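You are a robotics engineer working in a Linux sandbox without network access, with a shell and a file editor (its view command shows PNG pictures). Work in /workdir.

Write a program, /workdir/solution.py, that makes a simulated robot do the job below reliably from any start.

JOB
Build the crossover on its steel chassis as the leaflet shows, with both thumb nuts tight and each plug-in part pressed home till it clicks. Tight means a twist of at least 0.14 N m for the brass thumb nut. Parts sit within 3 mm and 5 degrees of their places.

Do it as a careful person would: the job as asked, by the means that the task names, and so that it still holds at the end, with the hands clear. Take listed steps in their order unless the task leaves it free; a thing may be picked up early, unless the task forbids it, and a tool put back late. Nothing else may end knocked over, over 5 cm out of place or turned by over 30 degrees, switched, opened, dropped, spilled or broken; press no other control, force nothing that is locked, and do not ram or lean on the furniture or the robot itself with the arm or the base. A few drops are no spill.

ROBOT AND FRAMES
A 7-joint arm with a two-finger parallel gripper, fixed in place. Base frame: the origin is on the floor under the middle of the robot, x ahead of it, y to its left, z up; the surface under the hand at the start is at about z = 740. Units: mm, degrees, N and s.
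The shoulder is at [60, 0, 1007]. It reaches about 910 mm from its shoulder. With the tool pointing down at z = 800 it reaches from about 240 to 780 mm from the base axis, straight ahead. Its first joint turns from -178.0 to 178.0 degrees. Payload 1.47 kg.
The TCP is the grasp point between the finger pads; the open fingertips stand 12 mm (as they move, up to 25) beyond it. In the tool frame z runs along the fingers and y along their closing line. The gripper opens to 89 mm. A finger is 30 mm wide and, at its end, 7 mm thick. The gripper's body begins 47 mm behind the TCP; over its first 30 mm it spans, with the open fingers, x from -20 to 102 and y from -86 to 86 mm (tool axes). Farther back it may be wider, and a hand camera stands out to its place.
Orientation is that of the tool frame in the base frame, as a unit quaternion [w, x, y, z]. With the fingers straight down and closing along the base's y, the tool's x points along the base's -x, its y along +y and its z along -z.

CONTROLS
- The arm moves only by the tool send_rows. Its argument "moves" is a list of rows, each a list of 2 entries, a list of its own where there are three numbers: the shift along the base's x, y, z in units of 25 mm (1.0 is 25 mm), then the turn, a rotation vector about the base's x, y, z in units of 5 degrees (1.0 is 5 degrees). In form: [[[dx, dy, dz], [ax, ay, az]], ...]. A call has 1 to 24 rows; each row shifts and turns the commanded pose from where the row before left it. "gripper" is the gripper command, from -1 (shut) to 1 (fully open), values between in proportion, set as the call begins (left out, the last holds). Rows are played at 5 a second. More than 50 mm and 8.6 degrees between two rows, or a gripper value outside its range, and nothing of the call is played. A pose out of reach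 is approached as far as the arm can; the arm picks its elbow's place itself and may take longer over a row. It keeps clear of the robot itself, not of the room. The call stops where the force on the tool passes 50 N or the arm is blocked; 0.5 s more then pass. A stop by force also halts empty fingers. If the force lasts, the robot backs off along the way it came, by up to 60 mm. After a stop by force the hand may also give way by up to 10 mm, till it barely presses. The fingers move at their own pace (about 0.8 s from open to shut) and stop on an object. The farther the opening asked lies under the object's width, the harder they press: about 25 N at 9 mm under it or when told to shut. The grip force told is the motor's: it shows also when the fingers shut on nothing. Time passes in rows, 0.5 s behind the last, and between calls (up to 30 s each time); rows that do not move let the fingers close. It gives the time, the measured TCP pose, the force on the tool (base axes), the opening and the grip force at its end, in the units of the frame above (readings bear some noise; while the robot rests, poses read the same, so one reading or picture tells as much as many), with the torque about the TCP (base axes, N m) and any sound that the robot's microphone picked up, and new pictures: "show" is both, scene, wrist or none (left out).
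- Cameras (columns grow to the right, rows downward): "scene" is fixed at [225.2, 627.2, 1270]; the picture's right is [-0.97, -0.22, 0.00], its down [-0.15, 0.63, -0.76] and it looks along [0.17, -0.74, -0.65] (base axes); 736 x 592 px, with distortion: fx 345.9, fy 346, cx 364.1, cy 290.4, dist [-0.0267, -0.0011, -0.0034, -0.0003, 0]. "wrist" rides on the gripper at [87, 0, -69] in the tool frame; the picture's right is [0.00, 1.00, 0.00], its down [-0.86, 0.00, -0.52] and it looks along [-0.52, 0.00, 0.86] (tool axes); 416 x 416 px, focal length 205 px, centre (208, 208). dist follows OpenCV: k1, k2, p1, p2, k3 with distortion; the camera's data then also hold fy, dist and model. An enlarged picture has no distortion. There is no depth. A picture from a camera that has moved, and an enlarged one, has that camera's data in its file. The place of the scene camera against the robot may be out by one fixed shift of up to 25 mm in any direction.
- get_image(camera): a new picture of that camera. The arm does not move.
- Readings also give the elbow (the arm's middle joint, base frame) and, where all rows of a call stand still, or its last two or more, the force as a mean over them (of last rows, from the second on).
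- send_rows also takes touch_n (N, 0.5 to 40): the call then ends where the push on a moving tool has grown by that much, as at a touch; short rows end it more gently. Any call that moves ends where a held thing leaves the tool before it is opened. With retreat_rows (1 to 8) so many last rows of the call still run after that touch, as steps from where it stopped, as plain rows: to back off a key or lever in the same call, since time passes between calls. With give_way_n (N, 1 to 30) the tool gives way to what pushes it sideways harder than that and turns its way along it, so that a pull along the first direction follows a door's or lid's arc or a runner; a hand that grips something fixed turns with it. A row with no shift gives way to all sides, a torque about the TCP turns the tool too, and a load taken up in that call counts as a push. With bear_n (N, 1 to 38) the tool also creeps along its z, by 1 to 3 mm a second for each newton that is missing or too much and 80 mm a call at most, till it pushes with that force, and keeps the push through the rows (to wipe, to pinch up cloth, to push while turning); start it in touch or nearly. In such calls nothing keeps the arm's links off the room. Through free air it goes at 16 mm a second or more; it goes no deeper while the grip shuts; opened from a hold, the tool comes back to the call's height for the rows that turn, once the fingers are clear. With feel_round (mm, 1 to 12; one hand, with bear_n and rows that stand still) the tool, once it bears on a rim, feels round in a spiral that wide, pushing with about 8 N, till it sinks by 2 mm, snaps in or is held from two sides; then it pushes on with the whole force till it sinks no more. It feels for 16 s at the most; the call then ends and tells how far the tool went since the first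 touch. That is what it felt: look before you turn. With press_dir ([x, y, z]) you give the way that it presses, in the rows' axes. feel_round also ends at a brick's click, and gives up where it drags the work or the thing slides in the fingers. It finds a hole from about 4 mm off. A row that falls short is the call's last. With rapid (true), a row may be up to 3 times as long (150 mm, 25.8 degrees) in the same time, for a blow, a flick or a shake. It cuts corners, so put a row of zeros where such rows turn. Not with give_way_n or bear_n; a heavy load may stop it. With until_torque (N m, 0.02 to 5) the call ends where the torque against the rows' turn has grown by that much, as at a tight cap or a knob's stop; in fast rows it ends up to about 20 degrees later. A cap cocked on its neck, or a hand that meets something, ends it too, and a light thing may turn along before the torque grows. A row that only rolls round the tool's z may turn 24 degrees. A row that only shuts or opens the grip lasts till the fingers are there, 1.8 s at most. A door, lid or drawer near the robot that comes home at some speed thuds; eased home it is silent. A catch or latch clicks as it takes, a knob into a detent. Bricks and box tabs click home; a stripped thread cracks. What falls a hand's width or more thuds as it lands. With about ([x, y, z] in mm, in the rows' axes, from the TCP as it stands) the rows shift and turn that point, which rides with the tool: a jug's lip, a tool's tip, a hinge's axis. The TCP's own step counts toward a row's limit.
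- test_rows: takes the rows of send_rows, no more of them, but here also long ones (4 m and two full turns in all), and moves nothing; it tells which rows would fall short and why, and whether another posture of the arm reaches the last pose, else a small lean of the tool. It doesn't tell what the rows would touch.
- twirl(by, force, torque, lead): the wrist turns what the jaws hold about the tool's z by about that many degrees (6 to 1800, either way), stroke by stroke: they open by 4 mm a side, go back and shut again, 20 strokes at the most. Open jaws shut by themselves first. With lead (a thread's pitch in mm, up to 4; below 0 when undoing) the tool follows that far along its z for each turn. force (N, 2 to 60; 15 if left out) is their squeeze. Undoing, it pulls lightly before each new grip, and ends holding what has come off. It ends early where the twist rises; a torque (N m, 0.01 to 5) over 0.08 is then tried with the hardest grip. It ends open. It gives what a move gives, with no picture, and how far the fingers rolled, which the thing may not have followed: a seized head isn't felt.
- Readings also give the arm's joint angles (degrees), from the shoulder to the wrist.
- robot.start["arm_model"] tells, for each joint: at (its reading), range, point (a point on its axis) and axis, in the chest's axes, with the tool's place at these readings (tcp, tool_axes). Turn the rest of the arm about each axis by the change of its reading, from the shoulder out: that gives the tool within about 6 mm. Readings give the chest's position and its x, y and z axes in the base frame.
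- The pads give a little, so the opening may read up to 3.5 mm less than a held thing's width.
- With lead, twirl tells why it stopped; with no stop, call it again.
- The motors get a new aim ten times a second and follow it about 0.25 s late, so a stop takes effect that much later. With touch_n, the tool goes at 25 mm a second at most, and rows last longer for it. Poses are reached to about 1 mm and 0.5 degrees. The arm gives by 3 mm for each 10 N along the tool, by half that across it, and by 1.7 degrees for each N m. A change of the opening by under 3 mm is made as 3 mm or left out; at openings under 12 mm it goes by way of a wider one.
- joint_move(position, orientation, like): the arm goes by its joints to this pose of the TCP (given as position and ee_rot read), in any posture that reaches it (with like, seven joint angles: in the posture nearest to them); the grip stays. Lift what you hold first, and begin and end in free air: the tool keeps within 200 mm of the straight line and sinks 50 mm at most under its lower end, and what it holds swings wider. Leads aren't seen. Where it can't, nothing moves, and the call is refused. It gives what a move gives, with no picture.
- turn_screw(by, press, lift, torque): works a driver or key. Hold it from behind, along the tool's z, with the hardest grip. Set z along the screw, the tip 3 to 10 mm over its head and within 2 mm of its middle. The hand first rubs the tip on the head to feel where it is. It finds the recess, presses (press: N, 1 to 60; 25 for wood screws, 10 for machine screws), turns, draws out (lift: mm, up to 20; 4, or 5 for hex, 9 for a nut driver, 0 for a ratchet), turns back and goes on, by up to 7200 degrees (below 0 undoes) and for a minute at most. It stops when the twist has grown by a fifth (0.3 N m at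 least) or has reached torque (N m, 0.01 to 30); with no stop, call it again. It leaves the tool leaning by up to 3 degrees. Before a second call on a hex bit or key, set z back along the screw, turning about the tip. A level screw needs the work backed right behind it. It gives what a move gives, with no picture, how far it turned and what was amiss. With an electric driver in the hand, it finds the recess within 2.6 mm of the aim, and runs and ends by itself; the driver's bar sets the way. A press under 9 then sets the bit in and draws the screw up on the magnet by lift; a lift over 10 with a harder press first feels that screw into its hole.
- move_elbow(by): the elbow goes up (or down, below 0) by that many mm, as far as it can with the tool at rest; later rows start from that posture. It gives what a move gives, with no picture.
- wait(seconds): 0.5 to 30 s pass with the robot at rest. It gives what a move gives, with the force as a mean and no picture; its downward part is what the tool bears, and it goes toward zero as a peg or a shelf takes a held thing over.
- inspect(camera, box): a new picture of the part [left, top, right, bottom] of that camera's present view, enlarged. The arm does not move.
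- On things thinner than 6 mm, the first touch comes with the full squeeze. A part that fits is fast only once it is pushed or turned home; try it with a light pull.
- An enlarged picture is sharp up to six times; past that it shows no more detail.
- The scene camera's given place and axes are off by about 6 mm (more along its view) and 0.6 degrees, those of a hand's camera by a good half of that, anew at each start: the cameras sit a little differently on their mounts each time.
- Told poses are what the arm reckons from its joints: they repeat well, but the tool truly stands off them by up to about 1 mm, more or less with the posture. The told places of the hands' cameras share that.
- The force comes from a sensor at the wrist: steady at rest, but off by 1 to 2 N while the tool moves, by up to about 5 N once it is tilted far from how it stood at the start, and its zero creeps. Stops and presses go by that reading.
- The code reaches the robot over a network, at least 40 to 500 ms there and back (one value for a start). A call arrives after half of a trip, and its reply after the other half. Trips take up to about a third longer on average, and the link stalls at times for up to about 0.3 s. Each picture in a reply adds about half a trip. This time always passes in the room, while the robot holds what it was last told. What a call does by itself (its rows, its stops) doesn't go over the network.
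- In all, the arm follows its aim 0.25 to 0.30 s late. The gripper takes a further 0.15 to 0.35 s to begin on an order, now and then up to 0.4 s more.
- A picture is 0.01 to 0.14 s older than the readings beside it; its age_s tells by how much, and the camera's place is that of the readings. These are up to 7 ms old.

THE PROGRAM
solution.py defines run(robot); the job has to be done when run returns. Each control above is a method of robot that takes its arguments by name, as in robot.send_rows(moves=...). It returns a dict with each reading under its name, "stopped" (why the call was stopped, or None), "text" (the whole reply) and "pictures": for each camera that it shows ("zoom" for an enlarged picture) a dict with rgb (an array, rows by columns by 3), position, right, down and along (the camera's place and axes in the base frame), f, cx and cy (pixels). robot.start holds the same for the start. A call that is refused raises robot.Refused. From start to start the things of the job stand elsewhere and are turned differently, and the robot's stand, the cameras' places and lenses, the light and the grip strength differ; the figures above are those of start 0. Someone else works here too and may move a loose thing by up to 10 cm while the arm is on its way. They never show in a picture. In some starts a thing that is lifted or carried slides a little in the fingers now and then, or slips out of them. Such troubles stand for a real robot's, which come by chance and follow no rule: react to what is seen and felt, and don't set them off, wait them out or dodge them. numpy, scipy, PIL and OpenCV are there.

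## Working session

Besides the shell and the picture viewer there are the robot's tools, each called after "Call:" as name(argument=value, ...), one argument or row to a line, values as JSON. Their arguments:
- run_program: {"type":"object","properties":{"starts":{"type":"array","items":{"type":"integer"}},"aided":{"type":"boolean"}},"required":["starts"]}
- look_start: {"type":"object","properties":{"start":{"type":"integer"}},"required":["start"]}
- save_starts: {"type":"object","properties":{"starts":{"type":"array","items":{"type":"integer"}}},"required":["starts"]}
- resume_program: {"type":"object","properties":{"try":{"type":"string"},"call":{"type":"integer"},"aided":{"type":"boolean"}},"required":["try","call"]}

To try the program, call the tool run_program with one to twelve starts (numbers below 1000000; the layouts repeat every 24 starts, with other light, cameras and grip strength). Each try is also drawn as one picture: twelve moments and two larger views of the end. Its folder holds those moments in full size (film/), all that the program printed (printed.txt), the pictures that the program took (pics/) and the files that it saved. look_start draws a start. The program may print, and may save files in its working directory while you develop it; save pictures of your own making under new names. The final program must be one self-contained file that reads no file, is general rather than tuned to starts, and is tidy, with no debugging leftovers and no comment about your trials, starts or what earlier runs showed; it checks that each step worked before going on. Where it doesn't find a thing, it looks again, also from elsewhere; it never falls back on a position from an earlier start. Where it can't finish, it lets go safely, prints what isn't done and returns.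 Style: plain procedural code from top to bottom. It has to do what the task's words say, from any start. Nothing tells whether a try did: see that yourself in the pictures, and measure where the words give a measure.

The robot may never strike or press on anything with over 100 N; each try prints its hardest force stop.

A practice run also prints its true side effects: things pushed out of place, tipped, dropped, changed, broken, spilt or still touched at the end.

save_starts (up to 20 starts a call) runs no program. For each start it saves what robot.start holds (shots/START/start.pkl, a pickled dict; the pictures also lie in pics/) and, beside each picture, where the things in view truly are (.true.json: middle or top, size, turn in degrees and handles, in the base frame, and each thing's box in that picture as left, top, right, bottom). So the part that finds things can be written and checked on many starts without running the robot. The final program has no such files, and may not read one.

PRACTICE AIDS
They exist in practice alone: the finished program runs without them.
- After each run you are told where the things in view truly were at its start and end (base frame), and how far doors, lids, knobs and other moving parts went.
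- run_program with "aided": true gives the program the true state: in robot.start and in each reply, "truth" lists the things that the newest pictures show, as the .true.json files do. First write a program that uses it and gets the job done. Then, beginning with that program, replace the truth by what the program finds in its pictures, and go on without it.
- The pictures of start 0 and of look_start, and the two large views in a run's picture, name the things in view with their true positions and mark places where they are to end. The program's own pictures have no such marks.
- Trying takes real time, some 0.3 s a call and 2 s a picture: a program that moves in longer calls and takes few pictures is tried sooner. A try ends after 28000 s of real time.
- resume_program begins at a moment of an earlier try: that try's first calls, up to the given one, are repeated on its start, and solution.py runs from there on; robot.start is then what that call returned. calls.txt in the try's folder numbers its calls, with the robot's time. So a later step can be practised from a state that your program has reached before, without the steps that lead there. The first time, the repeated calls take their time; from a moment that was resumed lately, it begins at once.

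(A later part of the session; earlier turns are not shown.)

```bash
cd /workdir; cat src/c_fit.py src/d_arm.py
```

```text
# ---------------------------------------------------------------- fitting models to pictures

def project(view, points):
    c = (points - view.T[:3, 3]) @ view.T[:3, :3]
    return c[..., :2] / np.maximum(c[..., 2:], 1e-3) * view.f + view.centre


def sample(image, pixels):
    pixels = np.float32(pixels).reshape(len(pixels), -1, 2)
    return cv2.remap(image, pixels, None, cv2.INTER_LINEAR, borderMode=cv2.BORDER_REPLICATE)


def in_picture(view, pixels, border=3):
    return ((pixels > border) & (pixels < np.array(view.rgb.shape[1::-1]) - 1 - border)).all(-1)


def outline(shape, T, view, others=()):
    """The edge points that a view shows of a thing: places, pixels and unit normals in the picture."""
    eye = apply(inverse(T), view.T[:3, 3])
    edges = shape.edges
    to_eye = unit(eye - edges[:, 0])
    edges = edges[np.maximum((edges[:, 2] * to_eye).sum(1), (edges[:, 3] * to_eye).sum(1)) > 0.08]
    points, along = [edges[:, 0]], [edges[:, 1]]
    for x, y, low, high, diameter in shape.tubes:
        flat = (eye - (x, y, 0)) * (1, 1, 0)
        if np.linalg.norm(flat) > diameter + 0.25 * abs(eye[2]):
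            heights = np.arange(low + 1, high - 0.5, 2.0)[:, None]
            for side in (-1, 1):
                out = turn(Z, side * np.degrees(np.arccos(diameter / 2 / np.linalg.norm(flat)))) @ unit(flat)
                points.append(out * diameter / 2 + (x, y, 0) + heights * Z)
                along.append(np.tile(Z, (len(heights), 1)))
    points, along = np.concatenate(points), np.concatenate(along) @ T[:3, :3].T
    shown = ~hidden(shape.solids, eye, points) if len(shape.solids) > 1 else np.ones(len(points), bool)
    points = apply(T, points)
    pixels = project(view, points)
    shown &= in_picture(view, pixels)
    shown[shown] = ~hidden(others, view.T[:3, 3], points[shown])
    shown[shown] = sample(view.masked, pixels[shown])[:, 0] == 0 if shown.any() else []
    way = unit(project(view, points + 0.1 * along) - pixels)
    return points[shown], pixels[shown], np.stack([-way[:, 1], way[:, 0]], 1)[shown]


def find_edges(view, pixels, normals, reach):
    """Looks along each normal for the likeliest edge; gives its offset in pixels and its quality."""
    steps = np.arange(-np.ceil(reach) - 2, np.ceil(reach) + 2.1)
    lines = pixels[:, None] + steps[None, :, None] * normals[:, None]
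    gx, gy = sample(view.gx, lines), sample(view.gy, lines)
    nx, ny = normals[:, None, 0:1], normals[:, None, 1:2]
    across = np.linalg.norm(gx * nx + gy * ny, axis=2)
    aside = np.linalg.norm(gx * ny - gy * nx, axis=2)
    left, mid, right = across[:, :-2], across[:, 1:-1], across[:, 2:]
    offset = steps[1:-1] + np.clip(0.5 * (right - left) / np.maximum(2 * mid - left - right, 1e-6), -0.5, 0.5)
    clean = np.maximum(mid - aside[:, 1:-1], 0) ** 2
    quality = clean / (clean + view.grain ** 2) * ((mid >= left) & (mid >= right))
    best = np.argmax(quality * np.exp(-(offset / reach) ** 2) * mid ** 0.2, axis=1)
    rows = np.arange(len(pixels))
    return offset[rows, best], quality[rows, best]


def edge_equations(shape, T, view, reach, others):
    """For each edge point: where it is, which way a shift shows, the shift seen (mm), and a weight."""
    points, pixels, normals = outline(shape, T, view, others)
    if len(points) < 4:
        return np.zeros((0, 3)), np.zeros((0, 3)), np.zeros(0), np.zeros(0)
    c = (points - view.T[:3, 3]) @ view.T[:3, :3]
    scale = c[:, 2] / view.f
    reach = max(reach, 1.3 * np.median(scale))
    offset, quality = find_edges(view, pixels, normals, reach / np.median(scale))
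    ways = np.c_[normals, -(normals * c[:, :2]).sum(1) / c[:, 2]] @ view.T[:3, :3].T
    shift = offset * scale
    return points, ways, shift, quality / (1 + (2 * shift / reach) ** 2) ** 2


def fit(shape, T, views, reaches=(4, 3, 2, 1.4, 1, 0.7, 0.5), slack=(5, 5, 5, 20, 20, 20), others=()):
    """Moves a model onto the edges in the views; slack tells how far it may be off, in mm and degrees.
    Gives the pose and the share of the model's edges that the pictures bear out."""
    stiffness = 0.5 / np.r_[slack[:3], np.radians(slack[3:])] ** 2
    gone, support = np.zeros(6), 0.0
    for reach in reaches:
        found = [edge_equations(shape, T, view, reach, others) for view in views]
        points, ways, shift, weight = (np.concatenate(part) for part in zip(*found))
        if len(points) < 8:
            return T, 0.0
        J = np.c_[ways, np.cross(points - T[:3, 3], ways)]
        H = (J.T * weight) @ J
        step = np.linalg.solve(H * (1 + 0.01 * np.eye(6)) + np.diag(stiffness), J.T @ (weight * shift) - stiffness * gone)
        T, gone, support = nudged(T, step), gone + step, weight.mean()
    return T, support


def polish(shape, T, views, slack, others):
    """Fits a large thing again from all round a pose, so that it does not stay caught on the wrong edges."""
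    best = fit(shape, T, views, (4, 3, 2, 1.4, 1, 0.8, 0.8), slack, others)
    for _ in range(4 * (best[1] < 0.55)):
        guesses = [shifted(best[0], shift) for shift in compass(3, 6) + [3 * Z, -3 * Z] * (slack[2] > 1)]
        other = max((fit(shape, guess, views, (3, 2, 1.4, 1, 0.8, 0.8), slack, others) for guess in guesses), key=lambda f: f[1])
        if other[1] < best[1] + 0.01:
            break
        best = other
    return best


def attitudes(shape):
    """A coarse choice of all the ways in which a part may lie."""
    if not shape.is_round:
        faces = np.eye(3), turn(X, 90), turn(Y, 90)
        leans = [np.eye(3)] + [turn(axis, by) for axis in (X, Y) for by in (-17, 17)]
        return [turn(Z, yaw) @ lean @ face for face in faces for lean in leans for yaw in range(0, 180, 15)]
    rings = [(0, 1), (20, 6), (42, 10), (68, 16), (90, 24)]
    if len(shape.solids) > 1:
        rings += [(115, 14), (150, 8), (180, 1)]
    return [turn(Z, 360 * i / n) @ turn(Y, tilt) for tilt, n in rings for i in range(n)]


def edge_maps(view, shrink):
    """How strong an edge lies at each pixel of the shrunk picture, for each of eight directions."""
    rgb = cv2.resize(view.rgb, None, fx=shrink, fy=shrink, interpolation=cv2.INTER_AREA)
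    gx, gy = cv2.Sobel(rgb, -1, 1, 0, scale=1 / 8), cv2.Sobel(rgb, -1, 0, 1, scale=1 / 8)
    maps = []
    for a in np.arange(8) * np.pi / 8:
        across = np.linalg.norm(gx * np.cos(a) + gy * np.sin(a), axis=2)
        clean = np.maximum(across - 1.5 * np.linalg.norm(gx * np.sin(a) - gy * np.cos(a), axis=2), 0)
        maps.append(cv2.GaussianBlur(cv2.dilate(np.float32(clean / (clean + 1.5 * view.grain)), np.ones((2, 2))), (0, 0), 0.7))
    return np.array(maps)


def search(shape, views, near, spread, floors, z_slack):
    """Tries a part in every attitude at every place within spread of near, lying at one of the heights floors.
    Gives the likeliest poses, refined, each with its support."""
    steps = np.arange(-spread, spread + 0.1, 1.5)
    moves = np.array([(x, y, z - floors[0]) for x in steps for y in steps for z in floors])
    base, layers = np.r_[near[:2], floors[0] + shape.size.min() / 2], []
    for view in views:
        shrink = min(1.0, 1.3 * np.linalg.norm(view.T[:3, 3] - base) / view.f)
        shifts = np.rint((project(view, base + moves) - project(view, base)) * shrink).astype(int)
        pad = np.abs(shifts).max() + 1
        maps = np.pad(edge_maps(view, shrink), ((0, 0), (pad, pad), (pad, pad)), constant_values=0.2)
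        layers.append((view, shrink, pad, maps, shifts @ (1, maps.shape[2])))
    found = [[] for _ in floors]
    for R in attitudes(shape):
        T, score = pose((*near[:2], floors[0] - underside(placed(pose(R=R), shape.solids))), R), np.zeros(len(moves))
        for view, shrink, pad, maps, shifts in layers:
            _, pixels, normals = (a[::2] for a in outline(shape, T, view))
            if len(pixels) > 4:
                u, v = np.rint((pixels.T + 0.5) * shrink - 0.5).astype(int) + pad
                way = np.rint(np.arctan2(normals[:, 1], normals[:, 0]) * 8 / np.pi).astype(int) % 8
                score += maps.ravel()[np.ravel_multi_index((way, v, u), maps.shape)[:, None] + shifts].mean(0)
        for i, level in enumerate(found):
            best = score[i::len(floors)].argmax() * len(floors) + i
            level.append((score[best], shifted(T, moves[best])))
    return [fit(shape, T, views, (3, 2.5, 2, 1.5, 1.2, 1, 0.7, 0.5, 0.5), (3, 3, z_slack, 20, 20, 20))
            for level in found for _, T in sorted(level, key=lambda f: -f[0])[:8]]


def tone(rgb):
    red, green, blue = np.moveaxis(np.log(rgb + 4.0), -1, 0)
    return np.stack([red - green, green - blue, green], -1)


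def likeness(tones, kind):
    middle, spread = np.float32(TONES[kind])
    return np.exp(-0.5 * (((tones - middle) / spread) ** 2).sum(-1))


def as_view(picture, offset, mount):
    """A picture made ready for fitting; offset and mount correct the camera's told pose."""
    axes = np.array([picture['right'], picture['down'], picture['along']]).T
    told = pose(picture['position'] - offset, Rotation.from_matrix(axes).as_matrix())
    rgb = cv2.GaussianBlur(np.float32(picture['rgb']), (0, 0), 0.8)
    gx, gy = cv2.Sobel(rgb, -1, 1, 0, scale=1 / 8), cv2.Sobel(rgb, -1, 0, 1, scale=1 / 8)
    grain = max(2.0, 3 * float(np.median(np.linalg.norm(gx, axis=2))))
    return SimpleNamespace(told=told, T=told @ mount, f=picture['f'], rgb=rgb, gx=gx, gy=gy, grain=grain,
                           centre=np.array([picture['cx'], picture['cy']]) - 0.5,
                           masked=np.zeros(rgb.shape[:2], np.uint8))

# ---------------------------------------------------------------- the arm and the hand

class Setback(Exception):
    """Something did not go as planned; the step is tried again from a new look."""


arm = SimpleNamespace()       # the robot, its last readings, its commanded pose and what it holds
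world = SimpleNamespace()     # what is known of the bench

CELL, CORNER = 2.0, np.array([180.0, -640.0])      # maps of the bench, x along their rows
CELLS = np.stack(np.meshgrid(np.arange(420), np.arange(740), indexing='ij'), -1) * CELL + CORNER
OPEN = 88.8
CAMERA = pose((86.7, 0, -69.5), turn(Z, 90) @ turn(X, -31.13))
DOWN = np.diag([1.0, -1.0, -1.0])     # fingers down, camera on the far side
MARGINS = np.array([8, 8, 8, 8, 75, 8, 16])      # kept from the joints' limits


def fingertip(width):
    """How far the fingertips stand beyond the TCP; they swing on 55 mm links."""
    return float(np.sqrt(55 ** 2 - (width / 2 - 9) ** 2) - 30.1)


def finger_solids(width):
    tip, solids = fingertip(width), []
    for side in (-1, 1):
        for low, high, inner, outer, across in ((0, 19, 0, 7, 30), (19, 38, 0, 13, 31), (38, 70, 1, 33, 22)):
            middle = (0, side * (width + inner + outer) / 2, tip - (low + high) / 2)
            solids.append(block(middle, (across, outer - inner, high - low)))
    return solids


def body_solids(width):
    """The linkage, the housing, the wrist, the camera with its bracket, and the cable's plug."""
    return [block((0, 0, -70), (44, max(width + 84, 100), 46)), block((0, 0, -122), (72, 96, 90)), block((0, 0, -230), (90, 90, 126)),
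            block((86, 0, -77), (36, 44, 40)), block((55, 0, -110), (50, 24, 44)), block((-45, 0, -114), (26, 30, 40))]


def skin(solids, gap):
    """Points all over the faces of some boxes."""
    points = []
    for S, half, _ in solids:
        grid = np.stack(np.meshgrid(*(np.linspace(-h, h, int(np.ceil(2 * h / gap)) + 1) for h in half)), -1).reshape(-1, 3)
        points.append(apply(S, grid[np.isclose(np.abs(grid), half).any(1)]))
    return np.concatenate(points)


def forward(joints):
    """The tool's pose, and a point on each joint's axis with that axis."""
    turns = Rotation.from_rotvec(arm.axes * np.radians(joints - arm.rest)[:, None]).as_matrix()
    T, points, axes = np.eye(4), [], []
    for point, axis, R in zip(arm.points, arm.axes, turns):
        points.append(apply(T, point))
        axes.append(T[:3, :3] @ axis)
        T = T @ pose(point - R @ point, R)
    return T @ arm.rest_tool, np.array(points), np.array(axes)


def tool_pose(p, yaw, tilt=0.0):
    """Fingers down with the camera towards the heading yaw; a positive tilt raises the camera."""
    return pose(p, turn(Z, yaw) @ turn(Y, -tilt) @ DOWN)


def bearing(p):
    return heading(p - arm.points[0])


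def radius(p):
    return np.linalg.norm((p - arm.points[0])[..., :2], axis=-1)


def roll_of(T):
    """How far the tool is rolled from the arm's own heading."""
    return wrap(heading(swing(T[:3, 2], -Z) @ T[:3, 0]) - bearing(T[:3, 3]))


def posture(T):
    """Joint angles that reach T with the elbow up and clear of all limits, or None."""
    roll = roll_of(T)
    if abs(roll) > 160 or radius(T[:3, 3] - 247 * T[:3, 2]) > 720:
        return None
    joints, free = np.array([bearing(T[:3, 3]), 30, 0, 90, 0, 60, -roll]), [0, 1, 3, 4, 5, 6]
    for _ in range(30):
        at, points, axes = forward(joints)
        miss = np.r_[T[:3, 3] - at[:3, 3], 300 * rotvec(T[:3, :3] @ at[:3, :3].T)]
        if np.linalg.norm(miss) < 0.5:
            within = (joints > arm.limits[:, 0] + MARGINS) & (joints < arm.limits[:, 1] - MARGINS)
            wrist_free = np.linalg.norm(points[5] - points[1]) < 636 and points[5, 2] > world.table + 105
            return joints if within.all() and wrist_free else None
        J = np.c_[np.cross(axes, at[:3, 3] - points), 300 * axes].T[:, free]
        step = np.degrees(np.linalg.solve(J.T @ J + 100 * np.eye(6), J.T @ miss))
        joints[free] += step * min(1, 20 / np.abs(step).max())
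    return None


def read(reply):
    w, x, y, z = reply['ee_rot']
    arm.T = pose(reply['position'], Rotation.from_quat([x, y, z, w]).as_matrix())
    arm.joints, arm.width = np.array(reply['joint angles']), reply['grip_width']
    arm.force, arm.text = np.array(reply['contact_force']), reply['text']
    return reply


def control(name, **arguments):
    """A call that leaves the tool wherever it comes to rest."""
    try:
        reply = read(getattr(arm.robot, name)(**arguments))
    except arm.robot.Refused as refusal:
        raise Setback(f'{name} was refused: {refusal}')
    arm.aim = arm.T
    return reply


def difference(a, b):
    """The step that nudges the pose a to b."""
    return np.r_[b[:3, 3] - a[:3, 3], rotvec(b[:3, :3] @ a[:3, :3].T)]


def leg(a, b, pace):
    """The rows that lead from a to b."""
    shift, spin = np.split(difference(a, b), 2)
    count = max(1, int(np.ceil(np.linalg.norm(shift) / pace)), int(np.ceil(np.degrees(np.linalg.norm(spin)) / 8.4)))
    return [[(shift / count / 25).tolist(), (np.degrees(spin) / count / 5).tolist()]] * count


def follow(goals, pace=45.0, width=None, **options):
    """Moves through the goals in straight lines, by pace mm a row. Gives why it stopped early, or None."""
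    rows = [row for a, b in zip([arm.aim, *goals], goals) for row in leg(a, b, pace)]
    if width is not None:
        options['gripper'] = float(np.clip(2 * width / OPEN - 1, -1, 1))
    for i in range(0, len(rows), 24):
        stopped = control('send_rows', moves=rows[i:i + 24], **options)['stopped']
        if stopped or 'out of reach' in arm.text:
            return stopped or 'out of reach'
    miss = difference(goals[-1], arm.T)
    arm.aim = nudged(goals[-1], miss * (0.3 if np.linalg.norm(miss[:3]) < 1.5 else 1.0))
    return None


def move(*goals, **options):
    stopped = follow(goals, **options)
    if stopped:
        raise Setback(f'a move was cut short: {stopped}')


def grip(width):
    move(arm.aim, width=width)


@functools.lru_cache(maxsize=None)
def hand_skin(width):
    """Points all over the hand, and the room that each wants beyond what the fingertips need."""
    solids = finger_solids(width) + body_solids(width)
    gaps = [3.5, 5, 8] * 2 + [9] * (len(solids) - 6)
    points = [skin([solid], gap) for solid, gap in zip(solids, gaps)]
    return np.concatenate(points), np.concatenate([np.full(len(p), 0.7 * (gap - 3.5)) for p, gap in zip(points, gaps)])


def clearance(T, width, solids):
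    """How near the hand comes to the bench and to some solids."""
    points, slack = hand_skin(round(width))
    points = apply(T, points)
    low = points[:, 2] < max(world.table + 75, points[:, 2].min() + 1)
    return (np.minimum(distance(solids, points[low]), points[low, 2] - world.table) - slack[low]).min()


def on_map(image, points):
    return sample(image, ((points[..., :2] - CORNER) / CELL)[..., ::-1]).reshape(points.shape[:-1])


def clutter_depths(points):
    """How deep points lie in the clutter round the work, sideways and from above; it may rise steeply."""
    inside = on_map(world.clutter, points) + 4
    return inside, world.table + np.clip(52 + 1.5 * inside, 0, 195) - points[:, 2]


def intrusion(T, width):
    return max(0.0, np.minimum(*clutter_depths(apply(T, hand_skin(round(width))[0][::5]))).max())


def raised(T):
    """T, lifted until the hand, with what it holds, passes over all that stands on the bench."""
    points = hand_skin(40)[0][::5]
    if arm.held:
        points = np.r_[points, apply(arm.hold, arm.held.shape.edges[:, 0])]
    points = apply(T, points)
    inside, under = clutter_depths(points)
    return shifted(T, Z * max(0.0, world.table + 80 - points[:, 2].min(), (under * (inside > -20)).max()))


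def path_to(joints):
    """The tool's poses while all joints turn evenly to these angles."""
    return [forward(between)[0] for between in np.linspace(arm.joints, joints, 11)]


def swing_to(goal, joints, halvings=2):
    """Goes by the joints, which leaves the elbow up; if that is refused, in halves, and at last by rows."""
    x, y, z, w = Rotation.from_matrix(goal[:3, :3]).as_quat().tolist()
    try:
        stopped = control('joint_move', position=goal[:3, 3].tolist(), orientation=[w, x, y, z], like=joints.tolist())['stopped']
    except Setback as refusal:
        note('refused', halvings, arm.joints, joints, refusal)
        halfway = (arm.joints + joints) / 2
        if halvings:
            swing_to(forward(halfway)[0], halfway, halvings - 1)
            return swing_to(goal, joints, halvings - 1)
        stopped = follow([*path_to(joints)[1:-1], goal])
    if stopped:
        raise Setback(f'a swing was cut short: {stopped}')


def rise(width=None):
    """Lifts the hand clear of everything, and only then sets its opening."""
    if (raised(arm.aim) - arm.aim)[2, 3] > 3:
        move(raised(arm.aim), pace=20)
    if width is not None and abs(width - arm.width) > 2:
        grip(width)


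def cross(end):
    """Goes across to a raised pose, higher where the arm's own path would sag. Tells whether there was a way."""
    joints = posture(end)
    sags = np.array([(raised(T) - T)[2, 3] for T in path_to(joints)])
    for first, last in sorted(itertools.product((0, 15, 35, 60, 100, 160), repeat=2), key=lambda lifts: lifts[0] * 1.1 + lifts[1]):
        above = shifted(end, Z * last)
        if (sags - np.linspace(first, last, len(sags))).max() < 7 and posture(above) is not None:
            if first:
                move(shifted(arm.aim, Z * first))
            if first or last or np.abs(joints - arm.joints).max() > 20 or follow([end]):
                swing_to(above, posture(above))
            if last:
                move(end)
            return True
    return False


def travel(goal, width=None):
    """Straight up, across and gently down to the goal; if need be, by way of a place high over the bench."""
    rise(width)
    end, yaw = raised(goal), bearing(arm.aim[:3, 3])
    if posture(end) is None:
        raise Setback('a place is out of reach')
    if not cross(end) and not (cross(tool_pose(turn(Z, yaw) @ (500, 0, world.table + 280), yaw)) and cross(end)):
        raise Setback('there is no clear way')
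    if (end - goal)[2, 3] > 1:
        move(goal, pace=5, touch_n=8)


def wake(robot):
    described, chest = robot.start['arm_model'], np.array(robot.start['chest position'])
    arm.robot, arm.held, arm.hold, arm.mount = robot, None, None, np.eye(4)
    arm.rest, arm.limits = np.array(described['at']), np.array(described['range'])
    arm.points, arm.axes = np.array(described['point']) + chest, unit(described['axis'])
    arm.rest_tool = pose(described['tcp'] + chest, Rotation.from_matrix(np.array(described['tool_axes']).T).as_matrix())
    read(robot.start)
    arm.aim = arm.T
    world.table, world.clutter = 740.0, np.full(CELLS.shape[:2], -999, np.float32)
    world.things, world.lost, world.failed_poses, world.kept_free = [], [], [], []
    world.uncovered, world.searches = False, 0
    told = as_view(robot.start['pictures']['wrist'], 0, arm.mount).told
    arm.offset = (told @ inverse(CAMERA) - arm.T)[:3, 3]


def snap(box):
    """An enlarged picture from the wrist camera, with the hand's own outline masked."""
    view = as_view(arm.robot.inspect(camera='wrist', box=[int(round(b)) for b in box])['pictures']['zoom'], arm.offset, arm.mount)
    view.tool, view.width = view.told @ inverse(CAMERA), arm.width
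    mask_hand(view)
    return view


def mask_hand(view):
    for solid in finger_solids(view.width) + body_solids(view.width)[:1]:
        corners = project(view, apply(view.tool, skin([solid], 200)))
        cv2.fillConvexPoly(view.masked, cv2.convexHull(np.int32(np.clip(corners, -5000, 5000))), 1)
    grow = 2 * int(view.f * 0.008) + 1
    view.masked = cv2.dilate(view.masked, np.ones((grow, grow), np.uint8))


def snap_at(point, half_size):
    """A picture of what lies within half_size mm of a point."""
    start = arm.robot.start['pictures']['wrist']
    side = start['rgb'].shape[0]
    seen = apply(inverse(arm.T @ CAMERA @ arm.mount), point)
    half = np.clip(half_size * start['f'] / seen[2], side / 12 + 1, side / 2)
    u, v = np.clip(seen[:2] / seen[2] * start['f'] + (start['cx'], start['cy']), half, side - half)
    return snap((u - half, v - half, u + half, v + half))
```

```bash
cd /workdir; cat src/e_survey.py src/f_look.py
```

```text
# ---------------------------------------------------------------- finding the things on the bench

NEEDED = {'large coil': 1, 'small coil': 1, **dict.fromkeys(SOCKETS, 1), 'nut': 2, 'spacer': 4}
MATS = ('parts mat', 'board rest')
CLEAR = 0.45      # the score above which a find is beyond doubt


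def thing(kind, T, score=1.0, support=1.0):
    return SimpleNamespace(kind=kind, shape=MODELS[kind], T=T, score=score, support=support, fitted=False, sure=False, lead=0.0, tries=0)


def forget(part):
    world.things = [t for t in world.things if t is not part]


def lose(part):
    """Strikes a part off what is known, and notes where to look for it."""
    forget(part)
    world.lost.append(part.T[:3, 3])


def loose(*kinds):
    return [t for t in world.things if t.kind in kinds and not t.fitted]


def solids_but(*left_out):
    return [solid for t in world.things if not any(t is other for other in left_out) for solid in placed(t.T, t.shape.solids)]


def cell_points(height):
    return np.dstack([CELLS, np.full(CELLS.shape[:2], height)])


def from_above(view, height):
    """A view's colours laid out on the map, and where it has any."""
    pixels = project(view, cell_points(height))
    seen = in_picture(view, pixels, 1) & (sample(view.masked, pixels) == 0)
    return sample(view.tones, pixels), seen


def set_tones(view):
    """Takes the colour cast and the exposure out of a view, by the wood in it. A channel that
    is at its limit may truly be brighter: it is raised as far as makes the colour white."""
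    red, green = world.wood + WHITE[0][:2]
    white = np.exp(np.float32([red + green, green, 0]))
    restored = ((view.rgb + 4) / white).max(-1, keepdims=True) * white - 4
    tones = tone(np.where(view.rgb > 244, restored, view.rgb)) - np.float32([*world.wood, 0])
    wood = np.abs(tones[..., :2]).max(-1) < 0.05
    tones[..., 2] -= np.percentile(tones[wood, 2] if wood.mean() > 0.08 else tones[..., 2], 88) - 0.1
    view.tones = tones


def wood_colour(views):
    """The commonest warm colour."""
    tones = np.concatenate([tone(view.rgb[::3, ::3]).reshape(-1, 3) for view in views])
    counts = np.float32(np.histogram2d(tones[:, 0], tones[:, 1], 60, [(0.05, 0.65), (0.15, 0.75)])[0])
    peak = np.unravel_index(cv2.GaussianBlur(counts, (0, 0), 1.5).argmax(), counts.shape)
    return np.array(peak) * 0.01 + (0.055, 0.155)


def colour_map(layers, kind):
    total = sum(likeness(tones, kind) * seen for tones, seen in layers)
    return np.float32(total / np.maximum(sum(seen.astype(int) for _, seen in layers), 1))


def peaks(image, apart, count):
    """The highest places of a map, which may be a coarser one."""
    image, found, step = image.copy(), [], len(CELLS) // len(image)
    for _ in range(count):
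        i, j = np.unravel_index(image.argmax(), image.shape)
        found.append((float(image[i, j]), CELLS[i * step, j * step]))
        cv2.circle(image, (int(j), int(i)), int(apart / CELL / step), -9.0, -1)
    return found


def oblong(length, width, yaw, cell):
    grid = np.stack(np.meshgrid(*[np.arange(-200, 201, cell)] * 2, indexing='ij'), -1) @ turn(Z, yaw)[:2, :2]
    return np.float32((np.abs(grid) < (length / 2, width / 2)).all(-1))


def footprints(things, margin):
    covered = np.zeros(CELLS.shape[:2], np.uint8)
    for t in things:
        corners = apply(t.T, np.array(list(itertools.product((-1, 1), repeat=3))) * (t.shape.size / 2 + margin))
        cv2.fillConvexPoly(covered, cv2.convexHull(np.int32(np.rint((corners[:, 1::-1] - CORNER[::-1]) / CELL))), 1)
    return covered > 0


def find_plate(kind, views, layers, known):
    """Finds one of the large flat things as an oblong of its colour, then by its edges; the known things hide it."""
    shape, others, guesses = MODELS[kind], [solid for t in known for solid in placed(t.T, t.shape.solids)], []
    height = world.table + (20 if kind == 'board' else shape.size[2])
    colour = (colour_map(layers, kind) * ~footprints(known, 0))[::2, ::2]
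    for yaw in range(0, 180, 4):
        inner = oblong(*shape.size[:2], yaw, 2 * CELL)
        border = oblong(*shape.size[:2] + 20, yaw, 2 * CELL) - inner
        match = cv2.filter2D(colour, -1, inner / inner.sum() - 0.6 * border / border.sum(), borderType=cv2.BORDER_CONSTANT)
        guesses += [(score, place, yaw) for score, place in peaks(match, 100, 2)]
    guesses.sort(key=lambda guess: -guess[0])
    leans, slack = [np.eye(3)], (9, 9, 0.3, 0.02, 0.02, 5)
    if kind == 'board':
        leans, slack = leans + [turn(axis, by) for axis in (X, Y) for by in (-7, 7)], (9, 9, 9, 5, 5, 5)
    tried, best = [], thing(kind, None, 0.0)
    for score, place, yaw in guesses:
        if len(tried) == 4 or score * 0.6 < best.score:
            break
        if all(np.linalg.norm(place - p) > 25 or abs(wrap(2 * (yaw - y))) > 12 for p, y in tried):
            tried.append((place, yaw))
            near = views_of(views, np.r_[place, height], 4, -20)
            for flip, lean in itertools.product((0, 180), leans):
                T = pose((*place, height), lean @ turn(Z, yaw + flip))
                T, support = fit(shape, T, near, (12, 9, 6, 4, 3, 2, 1.5, 1.2, 1.2), slack, others)
                if support * score > best.score:
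                    best = thing(kind, T, support * score)
    if best.T is None:
        raise Setback(f'the {kind} is not to be seen')
    return best


def views_of(views, point, most, border):
    shown = [view for view in views if in_picture(view, project(view, point), border)]
    return sorted(shown, key=lambda view: np.linalg.norm(view.T[:3, 3] - point))[:most]


def room_round(taken):
    """Maps how far each place lies from what is taken; inside it, below 0."""
    outside, inside = (cv2.distanceTransform(np.uint8(mask), cv2.DIST_L2, 3) for mask in (~taken, taken))
    return (outside - inside) * CELL


def map_clutter(layers):
    """Maps how far each place lies inside (above 0) or outside whatever is neither bench nor part of the job."""
    wood = np.max([likeness(tones, 'wood') * seen for tones, seen in layers], 0) > 0.3
    wood = cv2.morphologyEx(np.uint8(wood), cv2.MORPH_OPEN, np.ones((7, 7), np.uint8))
    _, patch, stats, _ = cv2.connectedComponentsWithStats(wood | footprints([t for t in world.things if t.kind not in NEEDED], 10))
    bench = np.uint8(patch == 1 + stats[1:, cv2.CC_STAT_AREA].argmax())
    world.clutter = -room_round(cv2.morphologyEx(1 - bench, cv2.MORPH_OPEN, np.ones((37, 37), np.uint8)) > 0)


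def floors_near(point):
    """The heights at which something near a point may lie."""
    floors, covered = [world.table], world.table
    for t in world.things:
        if t.kind not in NEEDED:
            local = apply(inverse(t.T), point) * (1, 1, 0)
            within, height = (t.shape.size / 2 - np.abs(local))[:2].min(), apply(t.T, local)[2]
            floors += [height] * bool(within > -15)
            covered = max(covered, height * (within > 12))
    return sorted({round(height) for height in floors if height >= covered})


def colour_match(kind, T, views):
    shape = MODELS[kind]
    points = apply(T, [np.array(p) * shape.size * 0.26 for p in itertools.product((-1, 0, 1), repeat=3)])
    shares = [likeness(sample(view.tones, project(view, points))[:, 0], kind).mean() for view in views]
    return float(np.max(shares) + np.mean(shares)) / 2


def sunk(part):
    """How deep a part would lie inside the bench or the large things, where it seems to be."""
    points = apply(part.T, part.shape.edges[:, 0])
    plates = [solid for t in world.things if t.kind not in NEEDED for solid in placed(t.T, t.shape.solids[:1])]
    return -min(distance(plates, points).min(), points[:, 2].min() - world.table)


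def recognise(kind, views, near, spread, z_slack):
    """The likeliest pose of a part near a place, scored by its edges and its colour."""
    fits = search(MODELS[kind], views, near, spread, floors_near(near), z_slack)
    parts = [thing(kind, T, support * colour_match(kind, T, views) ** 0.5, support) for T, support in fits]
    return max(parts, key=lambda part: part.score - 0.1 * max(sunk(part) - 2, 0))


def blobs(kind, layers, allowed, count):
    """Where there are patches of a part's colour and size."""
    blur, strength = np.sort(MODELS[kind].size)[1:].mean() / 3.2 / CELL, []
    for tones, seen in layers:
        colour = likeness(tones, kind) * seen
        strength.append((cv2.GaussianBlur(colour, (0, 0), blur) - cv2.GaussianBlur(colour, (0, 0), 2.2 * blur)) * seen)
    return peaks(np.max(strength, 0) * allowed, 20, count)


def stands_free(part, others):
    """Whether a part lies clear of the other parts and of the chassis's pins and studs."""
    core = apply(part.T, [np.array(p) * part.shape.size * 0.2 for p in itertools.product((-1, 1), repeat=3)])
    others = [t for t in others if t.kind in (*NEEDED, 'chassis')]
    return distance([s for t in others for s in placed(t.T, t.shape.solids[t.kind == 'chassis':])], core).min() > 0


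def perched(part):
    """Whether a thing lies on top of the chassis or the board."""
    places = [(apply(inverse(plate.T), part.T[:3, 3]), plate.shape.size) for plate in (world.chassis, world.board)]
    return any(local[2] > 2 and (np.abs(local) < size / 2 + 6)[:2].all() for local, size in places)


def find_parts(wanted, views, area):
    """What may be loose parts within an area of the map, the likeliest first; wanted tells how many of each kind."""
    layers, found, eased = [from_above(view, world.table + 15) for view in views], [], min(world.searches, 3)
    area = area & (world.clutter < -8) & (radius(cell_points(0)) < 860)
    for kind, count in wanted.items():
        known = [t for t in world.things if t.kind in NEEDED] + [t for t in found if t.score > CLEAR]
        for strength, place in blobs(kind, layers, area & ~footprints(known, 3), count + 9 + 5 * eased):
            same = [t for t in found if t.kind == kind]
            if strength < 0.04 or sum(t.score > CLEAR for t in same) == count:
                break
            point = np.r_[place, world.table + 15]
            part = recognise(kind, views_of(views, point, 2, 12) or views_of(views, point, 1, -5), point, 10.5, 0.25)
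            part.score *= min(1, strength / 0.25)
            if part.score > 0.15 - 0.03 * eased and stands_free(part, world.things + same):
                found.append(part)
    return sorted(found, key=lambda t: -t.score)

# ---------------------------------------------------------------- looking

STATIONS = ([(545 + 45 * (abs(y) < 300), y, 25) for y in range(-270, 451, 180)]
            + [(460, y, 5) for y in range(540, -361, -180)])      # x, y and tilt of the hand


def station(x, y, tilt, height=270):
    """A pose to look from, drawn in towards the robot as far as the arm needs."""
    poses = [tool_pose((x * share, y * share, world.table + height), 0, tilt) for share in np.arange(1, 0.7, -0.03)]
    return next((T for T in poses if posture(raised(T)) is not None), poses[-1])


def calibrate_camera():
    """Finds how the camera sits on its mount, from the outlines of the open fingers against the bench."""
    lines = [((-11, 44.6, 11), (11, 44.6, 11)), ((-15, 44.6, 7), (-15, 44.6, -22)),
             ((14.8, 47.6, 10.7), (14.8, 50.6, 10.7)), ((14.8, 52, 9), (14.8, 52, -4))]
    fingers = model([line_edge(*np.multiply(line, (1, side, 1)), X, X, 0.7) for line in lines for side in (-1, 1)], [])
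    views, slack = [], (5, 5, 5, 0.03, 0.03, 0.03)
    for x, y, tilt in STATIONS[2::-1]:
        travel(station(x, y, tilt), OPEN)
        for side in (-1, 1):
            views.append(snap_at(apply(arm.T, (0, 45 * side, 0)), 42))
            views[-1].T, views[-1].masked = CAMERA, views[-1].masked * 0
    guesses = itertools.product((-8, -4, 0, 4, 8), (-6, -3, 0, 3, 6), (-8, -4, 0, 4, 8))
    rough = sorted((fit(fingers, pose(guess), views[:4], (3, 2, 1), slack) for guess in guesses), key=lambda f: -f[1])
    T, support = max((fit(fingers, T, views, (1.5, 1, 0.7, 0.7, 0.5), slack) for T, _ in rough[:8]), key=lambda f: f[1])
    note('calib', support, T[:3, 3])
    if support < 0.45:
        raise Setback('the fingers cannot be made out in the pictures')
    arm.mount = inverse(T @ CAMERA) @ CAMERA


def tour(stations):
    views = []
    for place in stations:
        travel(station(*place), OPEN)
        views.append(snap((88, 0, 328, 240)))
    return views


def toned(views):
    for view in views:
        set_tones(view)
    return views


def missing():
    """How many parts of each kind have not been found."""
    counts = {kind: count - sum(t.kind == kind for t in world.things) for kind, count in NEEDED.items()}
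    return {kind: count for kind, count in counts.items() if count}


def plates_area():
    return footprints([world.chassis], 6) | footprints([world.board], -4)


def gather(views, area, trusted=1.0):
    """Adds the missing parts that some views show to what is known; a find that scores less than trusted has to stand a close look.
    The chassis and the board, where much looks like a part, are searched last."""
    for patch in (area & ~plates_area(), area & plates_area()):
        for part in find_parts(missing(), views, patch):
            if part.kind in missing() and stands_free(part, world.things):
                try:
                    if part.score > trusted or (look_closely(part) and stands_free(part, world.things)):
                        world.things.append(part)
                except Setback:
                    rise()


def survey():
    """Looks over the whole bench and finds all that is in view."""
    views = tour(STATIONS)
    world.wood, world.things = wood_colour(views), []
    layers = [from_above(view, world.table + 10) for view in toned(views)]
    for kind in ('board', 'chassis', *MATS):
        world.things.append(find_plate(kind, views, layers, world.things))
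    world.board, world.chassis = world.things[:2]
    world.chassis.fitted = True
    map_clutter(layers)
    gather(views, ~plates_area(), CLEAR)


def look_round(point, reach):
    """Looks for the missing parts within reach of a point."""
    x = np.clip(point[0] - 40, 430, 560)
    views = toned(tour([(x, np.clip(point[1], -330, 480) + side * 70, np.clip((point[0] - 480) / 10, 0, 25)) for side in (-1, 1)]))
    gather(views, np.linalg.norm(CELLS - point[:2], axis=2) < reach)


def look_everywhere():
    """Looks for the missing parts all over the bench, each time from other places and with less doubt."""
    aside, height = (90, 0, 45)[world.searches % 3], (270, 220)[world.searches % 2]
    views = toned(tour([(x + 10, y - aside, tilt + 5, height) for x, y, tilt in [(560, 600, 20), *STATIONS]]))
    gather(views, np.full(CELLS.shape[:2], True))
    world.searches += 1


def look_at(point, sides, half_size, height=150):
    """A picture of a point from above, with the camera off to whichever of the sides is easiest."""
    choices, now = [], roll_of(arm.aim)
    for side, roll, tilt in itertools.product(sides, (now, *range(-140, 141, 20)), (0, 15, 30, 45)):
        eye = point + side + height * Z
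        T = tool_pose(eye, bearing(eye) + roll, tilt) @ pose(-CAMERA[:3, 3])
        u, v, depth = apply(inverse(T @ CAMERA), point)
        if max(abs(u), -v) < depth - half_size and v < 0.12 * depth:
            high = raised(T)
            cost = abs(roll - now) + 0.3 * abs(roll) + 2 * tilt + 3 * (high - T)[2, 3] + 0.2 * np.linalg.norm((T - arm.aim)[:3, 3])
            choices.append((cost, high))
    for _, T in sorted(choices, key=lambda choice: choice[0]):
        if posture(T) is not None:
            travel(T, OPEN)
            return toned([snap_at(point, half_size)])[0]
    raise Setback('there is no place to look from')


def look_twice(point, sides, half_size, height=150):
    """Two pictures of a point, from as far apart as the arm allows."""
    first = look_at(point, sides, half_size, height)
    others = [side for side in compass(55, 12) if np.linalg.norm((point + side - first.T[:3, 3])[:2]) > 100]
    try:
        return [first, look_at(point, others, half_size, height)]
    except Setback:
        return [first, look_at(point, compass(70), half_size, height + 25)]


def facing(part, view, normal):
    """How squarely a view sees the face of a part that has this normal."""
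    return float(unit(apply(inverse(part.T), view.T[:3, 3]) - normal * part.shape.size / 2) @ normal)


def face_colours(part, view, points):
    return np.log(sample(view.rgb, project(view, apply(part.T, points))) + 12.0)


def top_evidence(part, view):
    """Above 0 where a view shows that a part's z points to its top, below 0 where to its bottom.
    The print on a box sits nearer its top; a can's top bears a disc, and the plug's two screws."""
    length, width, height = part.shape.size
    if part.kind in PRINTED:
        side = max(Y, -Y, key=lambda normal: facing(part, view, normal))
        rows = np.linspace(-height / 2 + 2, height / 2 - 2, 24)
        grid = [[(x, side[1] * width / 2, z) for x in np.arange(-length / 2 + 3, length / 2 - 3, 0.4)] for z in rows]
        ink = np.linalg.norm(np.diff(face_colours(part, view, grid), axis=1), axis=2).mean(1)
        plain = np.percentile(ink, 20) + 1e-3
        ink = np.maximum(ink - 1.3 * plain, 0)
        return np.clip(ink @ rows / (ink.sum() + 3 * plain) / 1.5, -1, 1) * np.clip(4 * facing(part, view, side) - 0.8, 0, 1)
    end, ring = max(Z, -Z, key=lambda normal: facing(part, view, normal)), np.array(compass(1, 12))
    if part.shape.is_round:
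        marks, plain = ring * 0.17 * length, ring * 0.39 * length
    else:
        marks, plain = np.r_[ring - 5.5 * X, ring + 5.5 * X], np.r_[ring - 5 * Y, ring + 5 * Y, ring]
    marks, plain = (np.median(face_colours(part, view, points + end * height / 2)[:, 0], 0) for points in (marks, plain))
    marked = np.clip((np.linalg.norm(marks - plain) - 0.28) / 0.14, -1, 1)
    return end[2] * marked * np.clip(5 * facing(part, view, end) - 1.2, 0, 1)


def telling_sides(part):
    """From where to look at a part so as to tell its top from its bottom."""
    normal = part.T[:3, 1 if part.kind in PRINTED else 2]
    if part.kind not in SOCKETS or part.sure or abs(normal[2]) > 0.7:
        return compass(65)
    return [turn(Z, by) @ unit(normal * (1, 1, 0)) * 100 for by in (-20, 0, 20, 160, 180, 200)]


def find_top(part, views):
    """Turns a part's pose so that its z points to its top; a spacer or coil may go either way up."""
    evidence = part.T[2, 2] if part.kind != 'nut' else 1
    if part.kind in SOCKETS:
        evidence = sum(top_evidence(part, view) for view in views) + part.sure * part.T[2, 2] * (abs(part.T[2, 2]) > 0.9)
        for _ in range(2):
            if abs(evidence) < 0.7:
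                part.sure = False
                sides = [side for side in telling_sides(part) if np.linalg.norm((part.T[:3, 3] + side - views[-1].T[:3, 3])[:2]) > 60]
                views = views + [look_at(part.T[:3, 3], sides, 50, 135)]
                evidence += top_evidence(part, views[-1])
    if evidence < 0:
        part.T = part.T @ pose(R=turn(X, 180))


def on_floor(shape, T):
    """A pose set exactly on the bench or the mat, if it is near that height."""
    gaps = np.array(floors_near(T[:3, 3])) - underside(placed(T, shape.solids))
    gap = gaps[np.abs(gaps).argmin()]
    return shifted(T, Z * gap * (abs(gap) < 3.2))


def rested(part, views):
    """A part's pose, laid flat unless the pictures clearly show that it leans; shadows can feign a slight lean."""
    up = part.T[2, :3]
    face = squarest(part.shape, up)
    flat = on_floor(part.shape, part.T @ pose(R=swing(face, up)))
    if 4 < angle(face, up) < 15:
        flat, support = fit(part.shape, flat, views, (1.5, 1, 0.7, 0.5, 0.5), (3, 3, 1, 0.05, 0.05, 10))
        if support > part.support - (0.25 if angle(face, up) < 9 else 0.05):
            return on_floor(part.shape, flat)
    return flat if angle(face, up) <= 4 else on_floor(part.shape, part.T)


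def look_closely(part):
    """Measures a loose part, and those next to it, from close by. Gives the views, or None if it is not there."""
    point = part.T[:3, 3]
    views = look_twice(point, telling_sides(part), 62)
    seen = recognise(part.kind, views, point, 13.5, 1.0)
    if np.linalg.norm((seen.T - part.T)[:2, 3]) > 7:
        seen = max(seen, recognise(part.kind, views, seen.T[:3, 3], 13.5, 1.0), key=lambda t: t.score)
    note('examine', part.kind, seen.score, seen.T[:3, 3], seen.T[:3, 2], seen.support, shown=[(v, seen.shape, seen.T) for v in views])
    enough = (0.45 if perched(seen) else 0.35 if part.kind == 'spacer' else 0.27) - 0.02 * min(world.searches, 4)
    if seen.support < enough or seen.score < 0.3 * seen.support or not stands_free(seen, [t for t in world.things if t.fitted]):
        return None
    part.T, part.score = rested(seen, views), seen.score
    for other in [t for t in loose(*NEEDED) if t is not part and np.linalg.norm(t.T[:3, 3] - point) < 55]:
        seen = recognise(other.kind, views, other.T[:3, 3], 13.5, 1.0)
        if seen.score > 0.3 and stands_free(seen, [t for t in world.things if t.fitted or t is part]):
            other.T, other.score = rested(seen, views), seen.score
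    return views


def examine(part):
    views = look_closely(part)
    if not views:
        lose(part)
        raise Setback(f'the {part.kind} is not where it was')
    find_top(part, views)


def base():
    """The uppermost plate of what has been built."""
    return world.board if world.board.fitted else world.chassis


def place_plate(plate, T):
    """Takes a new pose of the chassis or the board; what has been built moves as one, and stays level."""
    if plate.fitted:
        T = pose((*T[:2, 3], plate.T[2, 3]), turn(Z, heading(T[:3, 0])))
    change = T @ inverse(plate.T)
    for t in world.things:
        if t is plate or (t.fitted and plate.fitted):
            t.T = change @ t.T


def sight(plate):
    """Measures the chassis or the board from two sides; if it isn't there, the whole bench is searched for it.
    Which way round it lies is settled by the lead that one way has gained over all looks."""
    slack = (9, 9, 0.5, 0.05, 0.05, 9) if plate.fitted else (9, 9, 5, 5, 5, 9)
    for afresh in (False, True):
        if afresh:
            views, plate.lead = toned(tour(STATIONS)), 0.0
            known = [world.board] if plate is world.chassis else []
            place_plate(plate, find_plate(plate.kind, views, [from_above(view, world.table + 10) for view in views], known).T)
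        views, best = look_twice(plate.T[:3, 3], compass(60), 135, 210), [(plate.T, 0.0)] * 2
        for shift, by in itertools.product([0 * X, *compass(11, 6)], (0, 6, -6)):
            for way in (0, 1):
                guess = plate.T @ pose(shift, turn(Z, by + 180 * way))
                found = fit(plate.shape, guess, views, (7, 5, 4, 3, 2, 1.4, 1, 0.8, 0.8), slack, solids_but(plate))
                best[way] = max(best[way], found, key=lambda f: f[1])
            if max(support for _, support in best) > 0.48:
                break
        lead = plate.lead + best[0][1] - best[1][1]
        T, plate.score = polish(plate.shape, best[int(lead < 0)][0], views, slack, solids_but(plate))
        note('sight', plate.kind, plate.score, best[0][1], best[1][1], T[:3, 3], (T - plate.T)[:3, 3], heading(T[:3, 0]), T[:3, 2], shown=[(v, plate.shape, T) for v in views])
        if plate.score > 0.27:
            plate.lead = min(abs(lead), 0.2)
            return place_plate(plate, T)
    raise Setback(f'the {plate.kind} is not to be seen')


def measure(part):
    sight(part) if part is world.board else examine(part)
```

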